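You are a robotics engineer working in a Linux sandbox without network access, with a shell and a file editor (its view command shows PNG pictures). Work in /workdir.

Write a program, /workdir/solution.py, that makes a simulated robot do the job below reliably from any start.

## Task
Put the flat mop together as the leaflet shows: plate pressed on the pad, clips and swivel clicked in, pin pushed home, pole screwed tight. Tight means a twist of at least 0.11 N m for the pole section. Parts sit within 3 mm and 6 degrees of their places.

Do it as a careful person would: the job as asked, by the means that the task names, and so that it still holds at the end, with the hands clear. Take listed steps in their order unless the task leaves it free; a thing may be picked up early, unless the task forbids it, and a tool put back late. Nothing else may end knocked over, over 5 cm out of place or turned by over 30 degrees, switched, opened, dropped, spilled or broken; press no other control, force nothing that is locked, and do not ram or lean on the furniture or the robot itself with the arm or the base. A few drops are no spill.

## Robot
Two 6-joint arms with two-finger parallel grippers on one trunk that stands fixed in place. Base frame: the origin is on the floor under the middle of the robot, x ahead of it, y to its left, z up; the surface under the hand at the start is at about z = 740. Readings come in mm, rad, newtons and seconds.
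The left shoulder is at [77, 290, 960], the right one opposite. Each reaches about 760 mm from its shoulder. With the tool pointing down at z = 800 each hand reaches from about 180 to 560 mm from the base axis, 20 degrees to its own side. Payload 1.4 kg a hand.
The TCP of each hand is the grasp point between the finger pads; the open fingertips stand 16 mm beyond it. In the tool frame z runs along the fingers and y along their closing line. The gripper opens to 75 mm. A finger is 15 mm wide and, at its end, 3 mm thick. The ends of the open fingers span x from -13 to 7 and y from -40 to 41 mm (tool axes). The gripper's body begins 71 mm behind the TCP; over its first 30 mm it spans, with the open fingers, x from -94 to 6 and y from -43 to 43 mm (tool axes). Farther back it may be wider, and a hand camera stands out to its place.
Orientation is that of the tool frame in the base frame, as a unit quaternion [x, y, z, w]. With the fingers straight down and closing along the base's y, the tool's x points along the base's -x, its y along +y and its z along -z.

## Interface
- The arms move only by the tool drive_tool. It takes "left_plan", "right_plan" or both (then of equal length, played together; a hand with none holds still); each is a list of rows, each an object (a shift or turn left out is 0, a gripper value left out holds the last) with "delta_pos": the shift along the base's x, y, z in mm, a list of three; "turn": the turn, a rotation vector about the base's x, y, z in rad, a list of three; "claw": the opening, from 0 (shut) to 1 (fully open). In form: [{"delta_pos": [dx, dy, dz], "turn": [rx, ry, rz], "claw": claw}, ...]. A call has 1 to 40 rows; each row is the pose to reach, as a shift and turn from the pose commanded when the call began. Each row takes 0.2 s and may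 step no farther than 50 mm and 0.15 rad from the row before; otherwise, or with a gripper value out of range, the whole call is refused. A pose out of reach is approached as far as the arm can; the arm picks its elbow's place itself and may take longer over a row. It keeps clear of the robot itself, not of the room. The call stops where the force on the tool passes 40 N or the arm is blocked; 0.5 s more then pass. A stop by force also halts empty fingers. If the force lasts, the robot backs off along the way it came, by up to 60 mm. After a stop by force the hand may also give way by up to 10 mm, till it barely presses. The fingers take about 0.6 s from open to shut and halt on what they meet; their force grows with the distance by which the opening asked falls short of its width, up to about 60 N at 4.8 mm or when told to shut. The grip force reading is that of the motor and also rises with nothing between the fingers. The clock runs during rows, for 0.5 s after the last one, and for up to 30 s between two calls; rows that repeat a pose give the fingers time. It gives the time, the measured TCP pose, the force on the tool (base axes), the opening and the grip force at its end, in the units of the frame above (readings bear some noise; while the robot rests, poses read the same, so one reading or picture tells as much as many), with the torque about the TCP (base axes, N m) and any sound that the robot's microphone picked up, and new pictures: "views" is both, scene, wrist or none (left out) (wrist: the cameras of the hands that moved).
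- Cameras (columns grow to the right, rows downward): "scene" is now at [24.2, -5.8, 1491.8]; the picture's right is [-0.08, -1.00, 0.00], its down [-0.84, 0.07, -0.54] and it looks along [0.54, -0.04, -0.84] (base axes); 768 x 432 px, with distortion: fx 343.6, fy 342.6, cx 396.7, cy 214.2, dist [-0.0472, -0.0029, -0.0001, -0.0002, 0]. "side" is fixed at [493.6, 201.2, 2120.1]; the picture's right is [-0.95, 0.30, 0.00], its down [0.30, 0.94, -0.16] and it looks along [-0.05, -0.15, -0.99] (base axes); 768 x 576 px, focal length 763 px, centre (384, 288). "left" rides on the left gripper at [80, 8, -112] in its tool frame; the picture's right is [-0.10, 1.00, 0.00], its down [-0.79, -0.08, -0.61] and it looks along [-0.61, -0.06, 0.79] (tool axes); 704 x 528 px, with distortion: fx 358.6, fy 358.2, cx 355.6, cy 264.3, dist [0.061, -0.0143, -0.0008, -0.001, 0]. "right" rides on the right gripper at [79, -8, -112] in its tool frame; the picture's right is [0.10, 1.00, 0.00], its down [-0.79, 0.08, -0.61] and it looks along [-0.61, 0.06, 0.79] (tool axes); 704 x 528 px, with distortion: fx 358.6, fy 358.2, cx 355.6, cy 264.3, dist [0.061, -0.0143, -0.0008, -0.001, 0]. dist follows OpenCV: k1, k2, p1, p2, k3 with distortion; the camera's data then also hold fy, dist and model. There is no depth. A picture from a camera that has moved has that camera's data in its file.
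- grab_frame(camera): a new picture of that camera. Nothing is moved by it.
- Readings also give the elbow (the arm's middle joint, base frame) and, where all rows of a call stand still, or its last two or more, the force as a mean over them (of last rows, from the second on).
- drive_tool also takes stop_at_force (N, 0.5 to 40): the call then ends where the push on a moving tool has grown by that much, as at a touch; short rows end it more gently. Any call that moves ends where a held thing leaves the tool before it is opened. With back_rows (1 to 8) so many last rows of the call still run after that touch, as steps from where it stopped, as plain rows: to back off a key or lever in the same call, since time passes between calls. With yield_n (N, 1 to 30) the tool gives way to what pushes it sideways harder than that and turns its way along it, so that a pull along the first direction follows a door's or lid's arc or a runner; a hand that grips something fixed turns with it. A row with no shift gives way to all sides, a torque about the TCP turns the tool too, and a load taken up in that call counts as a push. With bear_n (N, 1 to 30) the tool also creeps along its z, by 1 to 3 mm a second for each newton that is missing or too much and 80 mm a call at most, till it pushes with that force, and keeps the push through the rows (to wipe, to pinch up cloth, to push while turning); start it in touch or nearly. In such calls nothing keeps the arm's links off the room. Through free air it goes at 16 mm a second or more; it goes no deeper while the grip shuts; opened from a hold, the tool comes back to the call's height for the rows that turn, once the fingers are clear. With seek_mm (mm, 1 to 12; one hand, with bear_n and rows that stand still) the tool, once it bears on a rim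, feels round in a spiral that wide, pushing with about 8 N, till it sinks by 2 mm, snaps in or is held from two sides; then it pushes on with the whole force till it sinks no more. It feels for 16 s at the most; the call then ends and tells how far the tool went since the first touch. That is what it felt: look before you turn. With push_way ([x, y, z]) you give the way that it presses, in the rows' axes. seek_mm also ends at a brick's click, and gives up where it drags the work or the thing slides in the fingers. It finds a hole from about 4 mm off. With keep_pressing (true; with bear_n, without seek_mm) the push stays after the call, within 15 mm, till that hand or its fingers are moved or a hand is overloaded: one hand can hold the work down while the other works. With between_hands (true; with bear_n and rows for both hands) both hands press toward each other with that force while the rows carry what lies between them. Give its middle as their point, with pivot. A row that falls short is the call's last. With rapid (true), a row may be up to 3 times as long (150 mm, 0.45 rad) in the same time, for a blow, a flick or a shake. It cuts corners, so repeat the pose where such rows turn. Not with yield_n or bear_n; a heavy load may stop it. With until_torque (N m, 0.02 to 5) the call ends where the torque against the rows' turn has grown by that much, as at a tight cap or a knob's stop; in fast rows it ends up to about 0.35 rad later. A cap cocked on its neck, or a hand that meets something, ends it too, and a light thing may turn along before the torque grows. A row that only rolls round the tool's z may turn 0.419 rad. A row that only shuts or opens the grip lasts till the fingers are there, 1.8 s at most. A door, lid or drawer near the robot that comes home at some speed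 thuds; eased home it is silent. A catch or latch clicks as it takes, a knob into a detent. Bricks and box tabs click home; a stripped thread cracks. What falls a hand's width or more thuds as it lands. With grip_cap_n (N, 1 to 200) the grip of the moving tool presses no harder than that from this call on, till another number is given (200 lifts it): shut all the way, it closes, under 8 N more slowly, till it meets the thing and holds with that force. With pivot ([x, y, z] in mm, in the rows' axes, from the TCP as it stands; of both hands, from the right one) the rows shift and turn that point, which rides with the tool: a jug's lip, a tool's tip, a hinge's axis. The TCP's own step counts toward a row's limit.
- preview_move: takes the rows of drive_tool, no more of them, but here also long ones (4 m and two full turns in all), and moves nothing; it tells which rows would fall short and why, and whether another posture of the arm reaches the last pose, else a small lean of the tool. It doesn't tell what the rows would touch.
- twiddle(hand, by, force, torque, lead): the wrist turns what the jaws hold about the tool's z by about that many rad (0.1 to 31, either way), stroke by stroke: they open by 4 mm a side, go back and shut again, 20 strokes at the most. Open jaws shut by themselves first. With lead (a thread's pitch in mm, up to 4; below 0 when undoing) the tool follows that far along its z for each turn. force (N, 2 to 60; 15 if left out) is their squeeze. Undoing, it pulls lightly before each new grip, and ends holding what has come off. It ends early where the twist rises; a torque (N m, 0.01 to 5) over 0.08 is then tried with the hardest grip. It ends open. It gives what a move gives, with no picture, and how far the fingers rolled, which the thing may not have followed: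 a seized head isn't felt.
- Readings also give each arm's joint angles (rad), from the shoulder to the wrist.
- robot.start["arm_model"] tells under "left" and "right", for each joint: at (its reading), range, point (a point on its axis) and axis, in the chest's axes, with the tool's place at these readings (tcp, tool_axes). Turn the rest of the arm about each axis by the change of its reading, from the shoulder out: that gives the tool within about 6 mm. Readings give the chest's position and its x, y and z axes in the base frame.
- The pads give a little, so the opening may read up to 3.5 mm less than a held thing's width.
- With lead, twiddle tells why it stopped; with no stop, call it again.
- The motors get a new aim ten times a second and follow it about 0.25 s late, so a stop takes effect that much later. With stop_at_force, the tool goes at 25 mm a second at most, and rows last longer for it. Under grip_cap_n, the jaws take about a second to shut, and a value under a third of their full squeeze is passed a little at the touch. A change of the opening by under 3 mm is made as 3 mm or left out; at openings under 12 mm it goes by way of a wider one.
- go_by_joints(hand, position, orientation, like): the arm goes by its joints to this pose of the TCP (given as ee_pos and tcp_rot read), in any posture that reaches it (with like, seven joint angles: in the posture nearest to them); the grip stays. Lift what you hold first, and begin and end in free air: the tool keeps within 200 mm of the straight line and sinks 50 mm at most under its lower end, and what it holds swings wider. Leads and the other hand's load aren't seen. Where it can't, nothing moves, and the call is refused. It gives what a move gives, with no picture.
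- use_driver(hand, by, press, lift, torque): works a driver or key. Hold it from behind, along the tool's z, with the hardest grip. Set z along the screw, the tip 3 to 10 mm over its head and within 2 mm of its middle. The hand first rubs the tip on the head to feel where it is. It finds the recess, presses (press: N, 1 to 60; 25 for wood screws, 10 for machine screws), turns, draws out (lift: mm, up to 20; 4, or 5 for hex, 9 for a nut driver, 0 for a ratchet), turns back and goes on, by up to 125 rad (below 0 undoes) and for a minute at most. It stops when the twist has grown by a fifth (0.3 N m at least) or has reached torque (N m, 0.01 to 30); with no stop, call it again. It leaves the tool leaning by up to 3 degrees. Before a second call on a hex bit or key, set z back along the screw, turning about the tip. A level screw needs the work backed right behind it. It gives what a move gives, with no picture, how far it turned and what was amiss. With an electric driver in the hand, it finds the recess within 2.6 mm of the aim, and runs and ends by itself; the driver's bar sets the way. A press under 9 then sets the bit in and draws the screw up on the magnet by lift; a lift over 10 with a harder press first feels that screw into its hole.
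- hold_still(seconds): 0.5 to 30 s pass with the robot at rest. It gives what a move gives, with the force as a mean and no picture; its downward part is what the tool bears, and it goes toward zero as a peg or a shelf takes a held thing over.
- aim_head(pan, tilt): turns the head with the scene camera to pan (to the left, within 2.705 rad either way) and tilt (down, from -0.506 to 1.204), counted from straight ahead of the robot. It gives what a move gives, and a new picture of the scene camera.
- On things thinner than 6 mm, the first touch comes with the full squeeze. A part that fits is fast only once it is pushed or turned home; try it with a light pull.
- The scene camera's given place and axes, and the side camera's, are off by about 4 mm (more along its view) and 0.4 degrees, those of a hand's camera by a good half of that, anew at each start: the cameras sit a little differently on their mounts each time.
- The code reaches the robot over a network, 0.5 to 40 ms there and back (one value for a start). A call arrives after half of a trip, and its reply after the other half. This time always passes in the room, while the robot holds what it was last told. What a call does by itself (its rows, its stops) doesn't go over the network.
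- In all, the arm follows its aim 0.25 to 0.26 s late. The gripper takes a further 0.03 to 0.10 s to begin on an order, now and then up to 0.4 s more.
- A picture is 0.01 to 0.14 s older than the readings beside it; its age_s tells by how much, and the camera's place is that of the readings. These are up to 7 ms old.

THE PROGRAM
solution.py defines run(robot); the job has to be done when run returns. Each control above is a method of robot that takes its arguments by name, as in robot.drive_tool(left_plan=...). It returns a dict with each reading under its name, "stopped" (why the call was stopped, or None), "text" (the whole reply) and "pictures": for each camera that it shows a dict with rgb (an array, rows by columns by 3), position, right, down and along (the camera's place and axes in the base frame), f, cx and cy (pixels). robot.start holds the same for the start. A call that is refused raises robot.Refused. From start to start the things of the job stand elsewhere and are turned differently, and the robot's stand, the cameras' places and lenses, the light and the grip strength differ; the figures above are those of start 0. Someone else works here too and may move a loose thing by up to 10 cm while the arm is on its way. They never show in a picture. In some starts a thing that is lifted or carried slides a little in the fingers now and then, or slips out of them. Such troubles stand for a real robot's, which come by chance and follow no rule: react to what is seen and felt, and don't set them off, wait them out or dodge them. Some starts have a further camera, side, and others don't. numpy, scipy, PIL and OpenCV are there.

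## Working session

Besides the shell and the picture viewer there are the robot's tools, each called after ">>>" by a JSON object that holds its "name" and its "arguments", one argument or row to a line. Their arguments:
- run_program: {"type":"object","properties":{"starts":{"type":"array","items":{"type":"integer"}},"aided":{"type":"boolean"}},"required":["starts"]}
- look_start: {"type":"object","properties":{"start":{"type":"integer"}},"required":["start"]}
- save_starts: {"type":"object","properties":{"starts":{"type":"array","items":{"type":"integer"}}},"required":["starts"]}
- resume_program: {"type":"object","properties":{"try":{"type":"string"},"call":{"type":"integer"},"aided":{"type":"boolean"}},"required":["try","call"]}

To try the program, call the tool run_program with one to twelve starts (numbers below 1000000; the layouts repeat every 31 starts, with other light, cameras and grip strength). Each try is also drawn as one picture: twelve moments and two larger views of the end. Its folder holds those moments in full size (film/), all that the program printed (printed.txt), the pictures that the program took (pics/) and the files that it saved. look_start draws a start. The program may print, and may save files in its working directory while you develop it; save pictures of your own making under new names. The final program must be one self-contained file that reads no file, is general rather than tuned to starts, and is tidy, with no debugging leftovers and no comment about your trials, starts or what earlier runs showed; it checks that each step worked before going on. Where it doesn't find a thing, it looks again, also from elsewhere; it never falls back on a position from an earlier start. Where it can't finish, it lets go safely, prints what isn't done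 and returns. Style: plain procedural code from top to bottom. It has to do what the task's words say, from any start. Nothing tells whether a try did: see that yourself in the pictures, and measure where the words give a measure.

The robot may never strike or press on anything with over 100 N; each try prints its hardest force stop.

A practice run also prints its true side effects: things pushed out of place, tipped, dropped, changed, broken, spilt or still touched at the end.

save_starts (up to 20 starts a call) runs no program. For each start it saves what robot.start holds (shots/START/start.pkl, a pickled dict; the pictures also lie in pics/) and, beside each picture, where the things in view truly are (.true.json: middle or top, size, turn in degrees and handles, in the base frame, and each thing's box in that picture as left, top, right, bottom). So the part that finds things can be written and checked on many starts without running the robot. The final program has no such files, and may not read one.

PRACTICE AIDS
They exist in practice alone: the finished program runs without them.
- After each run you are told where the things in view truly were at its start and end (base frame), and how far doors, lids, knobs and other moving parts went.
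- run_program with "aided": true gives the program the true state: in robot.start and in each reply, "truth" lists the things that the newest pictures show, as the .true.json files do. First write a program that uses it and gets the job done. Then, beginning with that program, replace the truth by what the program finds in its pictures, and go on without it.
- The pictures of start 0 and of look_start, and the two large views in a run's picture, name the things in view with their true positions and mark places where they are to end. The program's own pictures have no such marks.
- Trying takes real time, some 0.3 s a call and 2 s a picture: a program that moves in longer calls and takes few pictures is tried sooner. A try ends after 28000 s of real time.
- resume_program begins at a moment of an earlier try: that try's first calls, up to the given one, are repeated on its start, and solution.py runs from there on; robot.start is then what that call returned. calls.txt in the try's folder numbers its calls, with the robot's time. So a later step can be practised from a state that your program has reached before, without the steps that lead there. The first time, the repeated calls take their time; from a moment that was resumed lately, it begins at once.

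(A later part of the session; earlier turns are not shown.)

```bash
cd /workdir; cat src/h_grasp.py src/b_parts.py
```

```text
# ---------------------------------------------------------------- choosing grasps
# A pinch is a point of a part for the fingertips, a closing line, the width there, and its cost for the
# last move and for carrying. A grasp is a pinch with the tool turned somehow about the closing line.

ROUND = [spin(2, a) @ EX for a in np.arange(0, math.pi - 0.01, math.pi / 12)]
PINCHES = {
    "plate": [((0, 0, z), axis, width, cost, cost) for z, cost in ((21, 0), (22.5, 0.3), (24, 0.7)) for axis, width in ((EX, 48.6), (EY, 40.6))],
    "clip": [((0, 0, z), axis, width, cost + more, cost + more) for z, cost in ((18, 0), (19.5, 0.3), (21, 0.7), (14, 0.2), (11, 0.5))
             for axis, width, more in ((EX, 26, 0), (EY, 62, 0.8))] + [((0, 0, -2), EY, 44, 9, 0.6)],
    "fork": [((0, 0, 35), EY, 26, 0, 0), ((0, 0, 24), EX, 34, 0.6, 0.6), ((0, 0, 17), EX, 34, 9, 0.1)]
    + [((0, y, z), EX, 34, 9, 0.3) for y in (-4, 4) for z in (15, 20)],
    "socket": [((0, 0, z), axis, 29, cost + 2.5 * axis[1] ** 2, cost) for z, cost in ((57, 0), (68, 0.4)) for axis in ROUND],
    "pin": [((0, -12, 0) + side * lift, np.cross(EY, side), 16, cost, cost) for side in (UP, -UP, EX, -EX)
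            for lift, cost in ((1, 0.4), (2.5, 0), (4.5, 0.5))],
    "pole": [((0, 0, 170), axis, 21.6, 0, 0) for axis in ROUND],
}
IDEAL_TILT = {"plate": 0.1, "clip": 0.0, "fork": 0.1, "socket": 0.5, "pin": 0.6, "pole": 1.08}
STANDOFF, SPARE, RELAY = 45.0, 22.0, 1.5
# Where the mop is to lie: across the left arm's reach for the clips, and then nearly end on, so that the hands can face each other.
ACROSS, END_ON = (pose(spin(2, turn), (x, y, TABLE + PAD_TOP)) for x, y, turn in ((385, 60, 0.95), (375, 15, 0.35)))


def grasp_table(kind):
    rows = [(pose(frame(np.cross(axis, (0, 0, 1) if abs(axis[2]) < 0.5 else EY), s * np.asarray(axis)) @ spin(1, a), point)
             @ pose(None, (0, 0, -7)), width, last, carry)
            for point, axis, width, last, carry in PINCHES[kind] for s in (1, -1)
            for a in np.radians(np.arange(0, 360, 10 if kind in ("socket", "pole") else 5))]
    rows = [row for row in rows if kind != "pole" or abs(row[0][2, 2]) < 0.55]
    return dict(zip(("T", "width", "last", "carry"), map(np.array, zip(*rows))))


GRASPS = {kind: grasp_table(kind) for kind in PINCHES}


def open_for(width):
    return min(75.0, width + SPARE)


def floor_under(name, place):
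    """The table's height as the cameras have it round a part: no higher than the part's lowest point."""
    return max(TABLE - 5, min(TABLE, place[2, 3] - foot_of(name, place[:3, :3])))


def grasp_costs(hand, name, place, among, depth=None):
    """What it costs to have these grasps on a part at this place (inf where they can't be had or left).

    With a depth, the place is a seat that the part is pushed into from so far.
    """
    table, cost = GRASPS[kind_of(name)], np.full(len(GRASPS[kind_of(name)]["T"]), np.inf)
    way = way_in(name, place) if depth else -UP
    index = np.flatnonzero(among)
    T = place @ table["T"][index]
    index, T = index[T[:, 2, 2] < 0.1], T[T[:, 2, 2] < 0.1]
    q, ok = joints_for(hand, T, 0.07)
    index, T, q = index[ok], T[ok], q[ok]
    back, ok = joints_for(hand, shifted(T, -STANDOFF * T[:, :3, 2]), 0.02)
    ok &= joints_for(hand, shifted(T, -(depth or STANDOFF) * way), 0.02)[1]
    before, floor = dict(S["at"]), floor_under(name, place)
    put(name, place)
    for width in np.unique(table["width"][index[ok]]):
        some = np.flatnonzero(ok & (table["width"][index] == width))
        for postures, opening, skip in ((q, open_for(width), ()), (q, width, (name,)), ((2 * q + back) / 3, open_for(width), ()),
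                                        (back, open_for(width), ())):
            if len(some):
                some = some[clearance(hand, postures[some], opening, None, skip, floor, OTHER[hand] not in S["busy"]) > 1.0]
        margin = np.minimum(q[some] - Q_LOW, Q_HIGH - q[some])
        cost[index[some]] = 2 * np.exp(-margin / 0.15).sum(1) + 12 * np.maximum(0, 1.2 - q[some, 2]) ** 2 + 0.1 * np.abs(q[some, 5])
        if depth and kind_of(name) == "clip" and len(some):
            cost[index[some]] += np.maximum(0, 3 - clearance(hand, q[some], width, None, (name,), floor, True))
        if depth and name not in ("socket", "pole"):
            cost[index[some]] += 1.2 * np.maximum(0, softness(hand, q[some], way) - 3.2)
        if depth and name == "pole":
            cost[index[some]] += np.maximum(0, 2.1 - stroke_of(hand, T[some], place[:3, 3])) * 4
    S["at"] = before
    return cost


def orbit(T, point, angles):
    """Tool poses turned clockwise, as seen from above, about the upright line through a point."""
    return pose(None, point) @ pose(spin(2, -np.asarray(angles))) @ pose(None, -point) @ T[..., None, :, :]


def stroke_of(hand, T, point):
    """How far the tool can go clockwise round a point from these poses."""
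    return 0.1 * np.cumprod(joints_for(hand, orbit(T, point, np.arange(0.1, 3.0, 0.1)), 0.1)[1], -1).sum(-1)


def way_in(name, place):
    return place[:3, 1] if name == "pin" else -UP


def tool_tilts(name, place):
    return np.arccos(np.clip(-(place @ GRASPS[kind_of(name)]["T"])[:, 2, 2], -1, 1))


def goal_costs(name, goals, depth):
    """For each hand and grasp: what the rest of the way costs, and the place to go to next."""
    table, onward = GRASPS[kind_of(name)], {}
    for hand in HANDS:
        costs = np.array([grasp_costs(hand, name, goal, table["last"] < 5, depth) + table["last"]
                          + 3 * np.abs(tool_tilts(name, goal) - IDEAL_TILT[kind_of(name)]) for goal in goals])
        onward[hand] = costs.min(0), np.array(goals)[costs.argmin(0)]
    return onward


def free_spots(name, count=7):
    """Places on the table, well apart from each other, where a part may be set down for a while."""
    grid = np.array([(x, y, TABLE + 12) for x in range(230, 560, 20) for y in range(-480, 481, 20)], float)
    things = obstacles((name,))[1:]
    room = gaps(grid[:, None], np.zeros(1), things, 130.0)
    cost = 3 * np.maximum(0, 1 - room / 110) + np.abs(grid[:, 0] - 350) / 200 + np.abs(np.abs(grid[:, 1]) - 230) / 400
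    cost += 4 * np.maximum(0, 1 - table_margin(grid) / 140) + S["rng"].uniform(0, 0.2, len(grid))
    cost[(room < 45) | (table_margin(grid) < 45) | kept_free(grid)] = np.inf
    spots = []
    for _ in range(count):
        if np.isfinite(cost.min()):
            spots.append((grid[cost.argmin()], cost.min()))
            cost[np.linalg.norm(grid - spots[-1][0], axis=1) < 110] = np.inf
    return spots


def mop_room_cost(places, skip):
    """How tight it would be for the plate at these places (inf where there is no room)."""
    grid = np.array([(x, y, 3) for x in np.linspace(-170, 170, 12) for y in (-52, 0, 52)])
    points = grid @ places[:, :3, :3].transpose(0, 2, 1) + places[:, None, :3, 3]
    room, margin = gaps(points, np.full(len(grid), 6.0), obstacles(skip), 70.0), table_margin(points).min(1)
    return np.where((room > 12) & (margin > -20), 6 * (1 - room / 70) ** 2 + np.maximum(0, 1 - margin / 20) ** 2, np.inf)


def kept_free(points):
    """Which points lie where the mop is to be put together."""
    return np.any([(np.abs(apply(inv(bench), points)[:, :2]) < (240, 105)).all(1) for bench in (ACROSS, END_ON)], 0)


def handling_costs(hand, name, place, among):
    return grasp_costs(hand, name, place, among) + np.maximum(0, tool_tilts(name, place) - 0.5) * (name != "pole")


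def by_relay(name, onward, rests, wanted):
    """The costs of the wanted grasps if the part is set down on a free spot and taken anew for the way onward."""
    carry = GRASPS[kind_of(name)]["carry"]
    result = {hand: (np.full(len(carry), np.inf), np.tile(np.eye(4), (len(carry), 1, 1))) for hand in HANDS}
    turns = [spin(2, yaw) @ R for R in rests for yaw in np.arange(0, 2 * math.pi, math.pi / (2 if name == "socket" and R[2, 2] > 0.9 else 6))]
    for point, spot_cost in free_spots(name):
        for place in (resting(name, R, point) for R in turns):
            from_above = tool_tilts(name, place) < 1.2
            then = min((cost + carry + handling_costs(hand, name, place, cost < cost[from_above].min(initial=np.inf) + 3)).min()
                       for hand, (cost, _) in onward.items()) if onward else 0.0
            for hand in HANDS:
                cost, places = result[hand]
                least = then + 0.5 * spot_cost + RELAY
                total = least + handling_costs(hand, name, place, wanted[hand] & (least < cost))
                places[total < cost] = place
                np.minimum(cost, total, out=cost)
    return result


def cheapest(here, onward):
    return min((((here[hand] + cost).min(), hand, (here[hand] + cost).argmin(), places[(here[hand] + cost).argmin()])
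                for hand, (cost, places) in onward.items()), key=lambda choice: choice[0])


def pick_costs(name):
    carry = GRASPS[kind_of(name)]["carry"]
    here = {hand: handling_costs(hand, name, S["at"][name], np.isfinite(carry)) + carry for hand in HANDS}
    least = min(cost.min() for cost in here.values())
    return here, {hand: cost < least + 5 for hand, cost in here.items()}


def plan(name, goals, depth=STANDOFF):
    """How to take a part next: (hand, grasp, where to, whether that is its goal)."""
    (here, good), at_goal = pick_costs(name), goal_costs(name, goals, depth)
    ideal = min(cost.min() for cost, _ in at_goal.values())
    if not np.isfinite(ideal):
        raise Trouble(f"the place of the {kind_of(name)} is out of reach")
    direct = best = cheapest(here, at_goal)
    standing, onward = [spin(0, QUARTER * (name == "pole"))], at_goal
    lying = [T[:3, :3] for R in rests_of(name) if abs(R[2, 2]) < 0.1 and name not in ("pin", "pole") for T in twins(name, pose(R))]
    levels = [standing, lying or standing, [S["at"][name][:3, :3]]] if name != "plate" else []
    for last, rests, bad in zip([None, *levels], levels, (min(cost.min() for cost in here.values()) + RELAY + 1, 12, 25)):
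        if best[0] > ideal + bad and any(wanted.any() for wanted in good.values()):
            if last:
                further = by_relay(name, onward, last, dict.fromkeys(HANDS, np.ones(len(here["left"]), bool)))
                onward = {hand: (np.minimum(onward[hand][0], further[hand][0]), None) for hand in HANDS}
            best = min(best, cheapest(here, by_relay(name, onward, rests, good)), key=lambda choice: choice[0])
    if not np.isfinite(best[0]):
        raise Trouble(f"the {kind_of(name)} can't be taken as it lies")
    return *best[1:], best is direct


# The parts (mm). Upright parts have their origin in the middle of their foot; the pin has it where its
# shaft, which points along y, leaves the head.
PAD_TOP, PLATE_TOP, BOSS_TOP, SLOT_AT, HOLE_AT, STUB = 9.0, 11.0, 24.0, 135.0, 39.0, 26.0
FORMS = {
    "pad": shape("white", box((-175, -57.5, 0), (175, 57.5, PAD_TOP), gap=8), rim((0, 0, PAD_TOP), 165, 47.5, False, 3, BORDER)),
    "plate": shape("teal", box((-165, -47.5, 0), (165, 47.5, PLATE_TOP), 0.5, 8, gap=4),
                   ([], [block((-24.3, -20.3, PLATE_TOP), (24.3, 20.3, BOSS_TOP))]),
                   rim((SLOT_AT, 0, PLATE_TOP), 7.5, 22.4, True), rim((-SLOT_AT, 0, PLATE_TOP), 7.5, 22.4, True),
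                   rim((0, 0, BOSS_TOP), 17.4, 13.4, True), rim((0, 0, BOSS_TOP), 24.3, 20.3, False)),
    "clip": shape("grey", box((-13, -31, 7.7), (13, 31, 22), 3), box((-7, -22, 0), (7, 22, 9), 0.5)),
    "fork": shape("grey", box((-17, -13, 0), (17, 13, 24), 1.5), box((-17, 6.5, 24), (17, 13, 51), 1),
                  box((-17, -13, 24), (17, -6.5, 51), 1), ring((0, 13, HOLE_AT), EY, 4.3, RIM, 16),
                  ring((0, -13, HOLE_AT), -EY, 4.3, RIM, 16)),
    "socket": shape("teal", box((-13, -6, 0), (13, 6, 28), 0.5), cone(28, 40, 7, 14.5), ring((0, 0, 84), UP, 9.2, RIM, 24),
                    cylinder((0, 0, 40), (0, 0, 84), 14.5, (0, 1), 0.8), ring((0, 6, 14), EY, 4.2, RIM, 16),
                    ring((0, -6, 14), -EY, 4.2, RIM, 16)),
    "pin": shape("red", box((-7.8, -20.8, -7.8), (7.8, 0, 7.8), 2.5), cylinder((0, 0, 0), (0, 29.5, 0), 3.85, (0, 0)),
                 ring((0, 32, 0), EY, 2.7, OUTLINE, 16, 0.8), ([], [block((-1.6, 29, -1.6), (1.6, 31.7, 1.6))])),
    "pole": shape("teal", cylinder((0, 0, 226), (0, 0, 266), 14), cylinder((0, 0, 0), (0, 0, STUB), 8.8, (1, 0), 2),
                  cylinder((0, 0, STUB), (0, 0, 52), 13.4, (1, 0)), cone(52, 58, 13.4, 11.3),
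                  bare=cylinder((0, 0, 58), (0, 0, 226), 10.8)[1]),
    "holder": shape("wood", box((-75, -40, 0), (75, 40, 36), 1, gap=5)),
    "leaflet": shape("paper", (edge((-205, -92, 0), (205, -92, 0), -EY, -UP, 0, OUTLINE, 10),
                               [hull([(x, y, z) for x in (-210, 210) for y, z in ((-92, 0), (-85, 0), (60, 262), (64, 258))])]),
                     bare=[hull([(x, y, z) for x in (-205, 205) for y, z in ((-85, 0), (97, 0), (64, 258))])]),
}

# The ways in which each thing can rest, as turns from upright, the likeliest first.
QUARTER = math.pi / 2
RESTS = {"clip": [np.eye(3), spin(1, 1.03), spin(1, QUARTER), spin(1, math.pi)], "socket": [np.eye(3), spin(0, QUARTER), spin(1, QUARTER)],
         "fork": [spin(0, QUARTER), np.eye(3), spin(1, QUARTER), spin(0, math.pi)], "pole": [np.eye(3), spin(0, QUARTER)],
         "pin": [np.eye(3), spin(0, -0.17), spin(0, QUARTER)]}


def kind_of(name):
    return name.rstrip("12")


def form_of(name):
    return FORMS[kind_of(name)]


def corners_of(name):
    return np.vstack([s["points"] for s in form_of(name)["solids"]])


def middle_of(name):
    corners = corners_of(name)
    return (corners.min(0) + corners.max(0)) / 2


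def twins(name, T):
    """The poses in which a thing looks just as it does in this one."""
    turns = spin(1, np.arange(4) * QUARTER) if name == "pin" else spin(2, np.arange(0, 2 * math.pi, math.pi / (18 if name == "pole" else 1)))
    return T @ pose(turns)


def nearest_twin(name, T, like):
    return max(twins(name, T), key=lambda U: np.trace(U[:3, :3].T @ like[:3, :3]))


def rests_of(name):
    return RESTS.get(kind_of(name), [np.eye(3)])


def rest_like(name, T):
    """The way of resting that is nearest to this pose; the pose's own turn if the thing leans on something."""
    match, R = max((((twins(name, T)[:, 2, :3] @ R[2]).max(), R) for R in rests_of(name)), key=lambda m: m[0])
    return R if match > 0.98 else T[:3, :3]


def foot_of(name, R):
    """How far a thing turned like this reaches below its origin."""
    form = form_of(name)
    outline = form["kind"] == OUTLINE
    return max(-(corners_of(name) @ R[2]).min(), (form["radius"] - form["core"] @ R[2])[outline].max())


def finger_edges(hand):
    """The outline of the open fingers as the hand's own camera sees it, in the tool frame."""
    edges, to_camera, s0 = [], unit((1, 0, -1)), -SIDE[hand]
    lines = [((6.15, s0 * -23.5, -63.8), (6.15, s0 * -8.5, -63.8), UP, 14), ((6.15, s0 * -2, -66), (6.15, s0 * -2, -72), s0 * EY, 6)]
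    for s in (-1, 1):
        tip, neck, root = (6.54, s * 40.24, 14.66), (6.54, s * 44.98, -12.14), (6.54, s * 58.43, -44.43)
        a, b, c, d = ((x, s * 37.5, z) for x, z in ((6.54, 14.66), (-4.48, 14.66), (-16.63, 1.3), (-36.91, -30)))
        lines += [(tip, neck, s * EY, 12), (neck, root, s * EY, 20), (a, b, -s * EY, 5), (b, c, -s * EY, 10),
                  (c, d, -s * EY, 14), ((6.54, s * 38, 14.66), (6.54, s * 39.74, 14.66), UP, 3)]
    for a, b, out, count in lines:
        a, b = np.array(a), np.array(b)
        edges += [np.r_[a + (b - a) * k, unit(b - a), to_camera, out, 0, RIM] for k in np.linspace(0.12, 0.88, count)]
    return shape("dark", (edges, []))


def gripper_pieces(hand, opening):
    """The corners of the convex pieces of a gripper, in the tool frame."""
    sections = ((15, -4.6, 2.8), (1.3, -16.7, 5.2), (-12, -25.5, 7.5), (-47, -48, 22.5), (-57, -55, 25), (-72, -64, 25))
    pieces, h, s0 = [], opening / 2, -SIDE[hand]
    for s in (-1, 1):
        for part in (sections[:3], sections[2:]):
            pieces.append([(x, s * (h + y), z) for z, far, thick in part for x in (6.6, far) for y in (0, thick)])
    for xs, ys, zs in (((-12, 6.3), (-s0 * (h + 25), s0 * (36 - h)), (-76, -63.5)), ((-94, -10), (-47, 47), (-101, -64)),
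                       ((-20, 3), (-47, 47), (-101, -75))):
        pieces.append([(x, y, z) for x in xs for y in ys for z in zs])
    return [np.array(p, float) for p in pieces]
```

```bash
cd /workdir; cat src/g_find.py
```

```text
# ---------------------------------------------------------------- close looks and calibration
# Every close look at the resting plate refines the arms' calibration (a Kalman filter whose last three
# states are the plate's shift and turn on the table).

JOINT_NOISE = np.radians([0.2, 0.15, 0.15, 0.25, 0.2, 0.2])


def mop_pieces(*without):
    return [(FORMS["plate"], np.eye(4))] + [(form_of(name), seat) for name, seat in S["seat"].items() if name not in ("pad", *without)]


def plate_may_have_moved(mm=30.0, degrees=10.0):
    S["P"][28:, 28:] += np.diag([mm, mm, math.radians(degrees)]) ** 2


def plate_height():
    return TABLE + (PAD_TOP if "pad" in S["seat"] else 0)


def plate_error(hand, seen, x):
    """The twist from where the plate should lie to where a camera's sight of it puts it, and its slope in the states."""
    def error(x):
        lying = nudged(level(S["at"]["plate"], plate_height()), np.r_[x[28:30], 0, 0, 0, x[30]])
        return twist(tool_at(hand, S["q"][hand], x) @ S["mount"][hand] @ seen, lying)

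    at = error(x)
    return at, np.array([error(x + 1e-5 * step) - at for step in np.eye(len(x))]).T / 1e-5


def arm_noise(hand, point):
    J = jacobian(hand, S["q"][hand])
    J[:3] -= skew(point - tool(hand)[:3, 3]) @ J[3:]
    return J @ np.diag(JOINT_NOISE ** 2) @ J.T + np.linalg.inv(belief(0.5, 0.1))


def sight_plate(view):
    """Fit the resting plate in a hand's view and learn from it. Gives the fit, in the frame of the corrected view."""
    hand, expected = view["hand"], S["at"]["plate"]
    H = plate_error(hand, inv(view["T"]) @ expected, S["x"])[1]
    noise = arm_noise(hand, expected[:3, 3])
    cov, best = H @ S["P"] @ H.T + 2 * noise, None
    wide = np.sqrt(np.trace(cov[:3, :3])) > 8
    for attempt in range(8 if wide else 3):
        start = nudged(expected, S["rng"].multivariate_normal(np.zeros(6), cov) * min(attempt, 0.6))
        result = fit([view], [body(mop_pieces(), expected, np.linalg.inv(cov), start)], surroundings("plate", *S["seat"]),
                     (40, 28, 20, 14, 10, 7, 5, 3, 2, 2) if wide or attempt else (12, 8, 5, 3, 2, 2))[0]
        best = result if best is None or result["score"] > best["score"] else best
        if best["score"] > 0.72:
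            break
    if best["score"] < 0.45 or best["count"] < 40:
        return None
    seen, x = inv(view["T"]) @ best["T"], S["x"]
    repeats = sum(np.abs(q - S["q"][hand]).max() < 0.2 for q in S["used"].setdefault(hand, []))
    noise = (noise + 0.4 * np.linalg.inv(best["info"] + belief(100, 30))) * (1 + repeats) ** 2
    for _ in range(3):
        error, H = plate_error(hand, seen, x)
        error = error + H @ (S["x"] - x)
        spread = H @ S["P"] @ H.T + noise
        K = S["P"] @ H.T @ np.linalg.inv(spread)
        x = S["x"] - K @ error
    best["surprise"] = error @ np.linalg.solve(spread, error)
    if best["surprise"] < 40:
        S["used"][hand].append(S["q"][hand])
        put("plate", nudged(level(expected, plate_height()), np.r_[x[28:30], 0, 0, 0, x[30]]))
        S["x"], S["P"] = np.r_[x[:28], 0, 0, 0], S["P"] - K @ H @ S["P"]
        view["T"] = tool(hand) @ S["mount"][hand]
    return dict(best, T=view["T"] @ seen)


def viewpoint(hand, point, name, distance=(190, 260), roll=None, avoid=(), slope=(50, 88), room=22, toward=None):
    """A clear posture from which a hand's camera sees a point, unlike the sight lines in `avoid`."""
    rng, n = S["rng"], 900
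    down, azimuth = np.radians(rng.uniform(*slope, n)), rng.uniform(-math.pi, math.pi, n)
    sight = np.column_stack([np.cos(down) * np.cos(azimuth), np.cos(down) * np.sin(azimuth), -np.sin(down)])
    far = rng.uniform(distance[0], distance[1] + 150, n)
    R = spin(2, azimuth) @ spin(1, down + math.pi / 2) @ spin(2, rng.uniform(-math.pi, math.pi, n)) @ spin(0, -0.22)
    T = pose(R, point - sight * far[:, None]) @ inv(S["mount"][hand])
    q, ok = joints_for(hand, T, 0.12)
    cost = np.maximum(0, far - distance[1]) / 40 + 2 * np.abs(down - math.radians(sum(slope) / 2))
    cost += 0.4 * np.abs(q - S["q"][hand])[:, 3:].sum(1) if roll is None else 3 * np.abs(q[:, 5] - roll)
    if toward is not None:
        cost += 5 * (1 - np.cos(azimuth - math.atan2(toward[1], toward[0])))
    for line in avoid:
        cost += 4 * np.maximum(0, sight @ line - 0.8) / 0.2
    best = np.flatnonzero(ok)[np.argsort(cost[ok])][:120]
    if len(best):
        best = best[clearance(hand, q[best], 75, floor=TABLE + 15, alone=OTHER[hand] not in S["busy"]) > room]
    blockers = [(form, U) for form, U in surroundings(name, "pad", "plate")] + [({"solids": [SHELF]}, np.eye(4))]
    for k in best:
        eye = point - sight[k] * far[k]
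        if not any(crosses(form["solids"], apply(inv(U), eye), apply(inv(U), point)[None], 6, 0.8)[0] for form, U in blockers):
            return q[k], sight[k]
    return None, None


def align_camera(hand, views):
    """Correct where a hand's camera sits, by how it sees the open fingers."""
    fits = [fit_one(dict(view, T=S["mount"][hand], free=np.ones_like(view["free"])), finger_edges(hand), np.eye(4),
                    belief(2.2, 0.25), reaches=(14, 14, 10, 7, 5, 3, 2, 2)) for view in views]
    best = max(fits, key=lambda result: result["score"])
    if best["score"] > 0.55:
        S["mount"][hand] = inv(best["T"]) @ S["mount"][hand]


def calibrate(hand):
    """Look at the plate from three postures to learn how this arm differs from its readings."""
    learnt, lines, shots = 0, [], []
    for roll in (-1.2, 0.0, 1.2, -0.6, 0.6):
        q, line = viewpoint(hand, S["at"]["plate"][:3, 3], "plate", (240, 320), roll, lines, (40, 85), 40)
        if q is not None and learnt < 3:
            travel(hand, q, 75.0)
            lines.append(line)
            shots.append(hand_view(hand))
            if len(shots) == 1:
                mount = S["mount"][hand]
            S["mount"][hand] = mount
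            align_camera(hand, shots)
            shots[-1]["T"] = tool(hand) @ S["mount"][hand]
            result = spot_plate(shots[-1])
            learnt += result is not None
            note(hand, 'calibrate', result and (round(result['score'], 2), round(result['surprise'], 1)))
    if learnt < 2:
        raise Trouble(f"the {hand} camera doesn't find the plate")


def plate_lies_flat():
    return abs(S["at"]["plate"][2, 3] - plate_height()) < 4 and S["at"]["plate"][2, 2] > math.cos(0.03)


def leaning_plate(view, T):
    """Fit the plate where it lies on other things."""
    prior = belief((10, 10, 8), (6, 3, 4), T[:3, :3])
    starts = [T] + [nudged(T, S["rng"].multivariate_normal(np.zeros(6), 0.5 * np.linalg.inv(prior))) for _ in range(5)]
    best = max((fit([view], [body(mop_pieces(), T, prior, start)], surroundings("plate", *S["seat"]), (20, 14, 10, 7, 5, 3, 2, 2))[0]
                for start in starts), key=lambda result: result["score"])
    note('leaning plate', round(best['score'], 2), round(best['count']), best['T'][2])
    if best["score"] < 0.55 or best["count"] < 40:
        return None
    put("plate", best["T"])
    return best


def spot_plate(view):
    """Find the resting plate in a hand's view, also if it has been moved or leans on something."""
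    before = S["at"]["plate"]
    result = sight_plate(view) if plate_lies_flat() else leaning_plate(view, before)
    if result is not None and result.get("surprise", 0) < 40:
        return result
    found = result or search(view, "plate", before[:3, 3], 200, apart=S["seat"])
    if not found or found.get("match", 1) < 0.25:
        return None
    T = level(nearest_twin("plate", found["T"], before), plate_height())
    put("plate", T)
    plate_may_have_moved()
    result = sight_plate(view)
    if result is None or result["surprise"] >= 40:
        result = leaning_plate(view, shifted(T, 6 * UP))
    if result is None:
        put("plate", before)
    return result


def spot(view, name):
    """Find a resting thing in a hand's view, first where it was and then round there, and note its place."""
    if name == "plate":
        return spot_plate(view)
    T, result = S["at"][name], None
    if name in S["seen"] or name in ("pad", "holder", "pole"):
        result = fit_one(view, form_of(name), T, belief((5, 5, 2), (1, 1, 5)), surroundings(name), (14, 10, 7, 5, 3, 2, 2))
    if result is None or result["score"] < 0.62:
        found = search(view, name, apply(T, middle_of(name)), 160, [rest_like(name, T)])
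        if found and found["match"] > 0.25 and (result is None or found["score"] > result["score"] + 0.08):
            result = dict(found, T=nearest_twin(name, found["T"], T))
    note('spot', name, result and (round(result['score'], 2), round(result['count']), round(result.get('match', 9), 2), twist(result['T'], T) * (1, 1, 1, 57, 57, 57)))
    if result is None or result["score"] < 0.4 or result["count"] < 15:
        return None
    put(name, result["T"])
    S["seen"].add(name)
    return result


def hands_by_distance(point):
    return sorted(HANDS, key=lambda hand: np.linalg.norm((point - arm_base(hand))[:2]))


def close_view(name, point, distance, slope, lines, toward=None):
    """A hand's view of a point from another side than the sight lines so far, or None."""
    for hand in hands_by_distance(point):
        q, line = viewpoint(hand, point, name, distance, avoid=lines, slope=slope, toward=toward)
        if q is not None:
            travel(hand, q, 75.0)
            lines.append(line)
            return hand_view(hand)
    return None


def glance(name):
    """Look at a resting thing from close by, from another side if need be. Tells whether it is there."""
    lines = []
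    for _ in range(3):
        view = close_view(name, apply(S["at"][name], middle_of(name)), (190, 240) if name in SMALL_PARTS else (280, 340),
                          (30, 60) if name in ("socket", "pole") else (50, 85), lines)
        if view and spot(view, name):
            return True
    return False


def inspect(name):
    """Make sure how a thing lies. If it isn't where it was, the head looks for it, and then the hands do."""
    for stage in range(4):
        if stage == 1:
            look_round()
        elif stage > 1:
            hunt(name)
        if examine(name) if name in S["upset"] and kind_of(name) in RESTS else glance(name):
            S["upset"].discard(name)
            return
        S["upset"].add(name)
    raise Trouble(f"the {kind_of(name)} can't be found")


def examine(name):
    """Tell from three sides how a thing lies that has fallen or been knocked. Tells whether it is there."""
    point, lines = apply(S["at"][name], middle_of(name)), []
    views = [close_view(name, point, (280, 340) if name == "pole" else (180, 240), slope, lines) for slope in ((55, 80), (32, 52), (32, 52))]
    views = [view for view in views if view]
    masks, best = [own_pixels(view, name) for view in views], None
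    starts = [T for rest in rests_of(name) for view in views for _, T, _ in candidates(view, name, point, 70, [rest])[:2]] + [S["at"][name]]
    if name == "pole":
        starts += [T @ pose(spin(0, math.pi), 2 * middle_of(name)) for T in starts if T[2, 2] < 0.9]
    for T in starts:
        for lean in (1.5, 14):
            loose = [dict(view, loose=belief(1.5, 0.2)) for view in views]
            result = fit(loose, [body([(form_of(name), np.eye(4))], T, belief((10, 10, 2 + lean / 2), (lean, lean, 12)))],
                         surroundings(name), (20, 14, 10, 7, 5, 3, 2, 2))[0]
            cover = np.mean([overlap(view, name, result["T"], *mask) for view, mask in zip(loose, masks)])
            sunk = TABLE + foot_of(name, result["T"][:3, :3]) - result["T"][2, 3]
            result.update(cover=cover, merit=result["score"] + 1.5 * cover - 0.06 * (lean > 2) - 0.08 * max(0, sunk - 2.5))
            best = result if best is None or result["merit"] > best["merit"] else best
    note('examine', name, len(views), best and (round(best['score'], 2), round(best['cover'], 2), best['T'][2, :3], apply(best['T'], middle_of(name))), truly(kind_of(name)))
    if best is None or best["score"] < (0.3 if best["cover"] > 0.3 else 0.55):
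        return False
    put(name, best["T"])
    S["seen"].add(name)
    return True


def hunt(name):
    """Search the table with the hands' cameras for a thing that the head's camera doesn't find."""
    overview, near = S["overview"], S["at"][name][:3, 3] if name in S["at"] else None
    grid = np.array([(x, y, TABLE + 25) for x in range(160, 721, 20) for y in range(-600, 601, 20)], float)
    grid = grid[table_margin(grid) > 0]
    uv = np.clip(project(overview, grid).round().astype(int), 0, np.array(overview["free"].shape[::-1]) - 1)
    hidden = (silhouette(overview, TALL, 3) | (overview["free"] == 0))[uv[:, 1], uv[:, 0]]
    chance = 0.02 + hidden * (grid[:, 0] < 660) + (0 if near is None else 4 * np.exp(-(np.linalg.norm(grid - near, axis=1) / 120) ** 2))
    chance *= gaps(grid[:, None], np.zeros(1), obstacles((name,)), 45.0) > 0
    covered = np.linalg.norm(grid[:, None] - grid, axis=2) < 110
    for _ in range(20):
        point = grid[(covered @ chance).argmax()]
        chance *= np.where(np.linalg.norm(grid - point, axis=1) < 110, 0.05, 1)
        hand = hands_by_distance(point)[0]
        q, _ = viewpoint(hand, point, name, (280, 340), slope=(45, 88))
        if q is not None:
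            travel(hand, q, 75.0)
            found = search(hand_view(hand), name, apart=S["seat"] if name == "plate" else ())
            note('hunt', name, point, found and (round(found['match'], 2), round(found['score'], 2)))
            if found and found["match"] > 0.4 and found["score"] > 0.35:
                put(name, found["T"])
                return
    raise Trouble(f"the {kind_of(name)} can't be found")


def look_round():
    """Park both arms and find the loose things anew with the head's camera; what it doesn't see well keeps its place."""
    for hand in HANDS:
        park(hand)
    before = dict(S["at"])
    names = [name for name in THINGS if name not in S["seat"] and (name != "plate" or not S["seat"] or name in S["upset"])]
    matches = survey(head_view(), names)
    note('look round', {name: round(matches.get(name, 0), 2) for name in names}, S['upset'])
    for name in (name for name in names if name in before):
        T = S["at"].get(name)
        moved = T is not None and np.linalg.norm(apply(T, middle_of(name)) - apply(before[name], middle_of(name))) > 16
        if T is None or not (name in S["upset"] or (moved and matches[name] > 0.5)):
            put(name, before[name])
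        elif name == "plate":
            put(name, level(nearest_twin(name, T, before[name]), plate_height()))
            plate_may_have_moved(10, 2)
        elif rest_like(name, before[name]) is not rest_like(name, T):
            S["upset"].add(name)
    S["seen"].clear()


SMALL_PARTS = ("socket", "pin", "fork", "clip1", "clip2")
PARTS = ("plate", "pad", "pole", "socket", "pin", "fork", "clip1", "clip2")
THINGS = ("leaflet", "plate", "pad", "holder", "pole", "socket", "pin", "fork", "clip1", "clip2")
```

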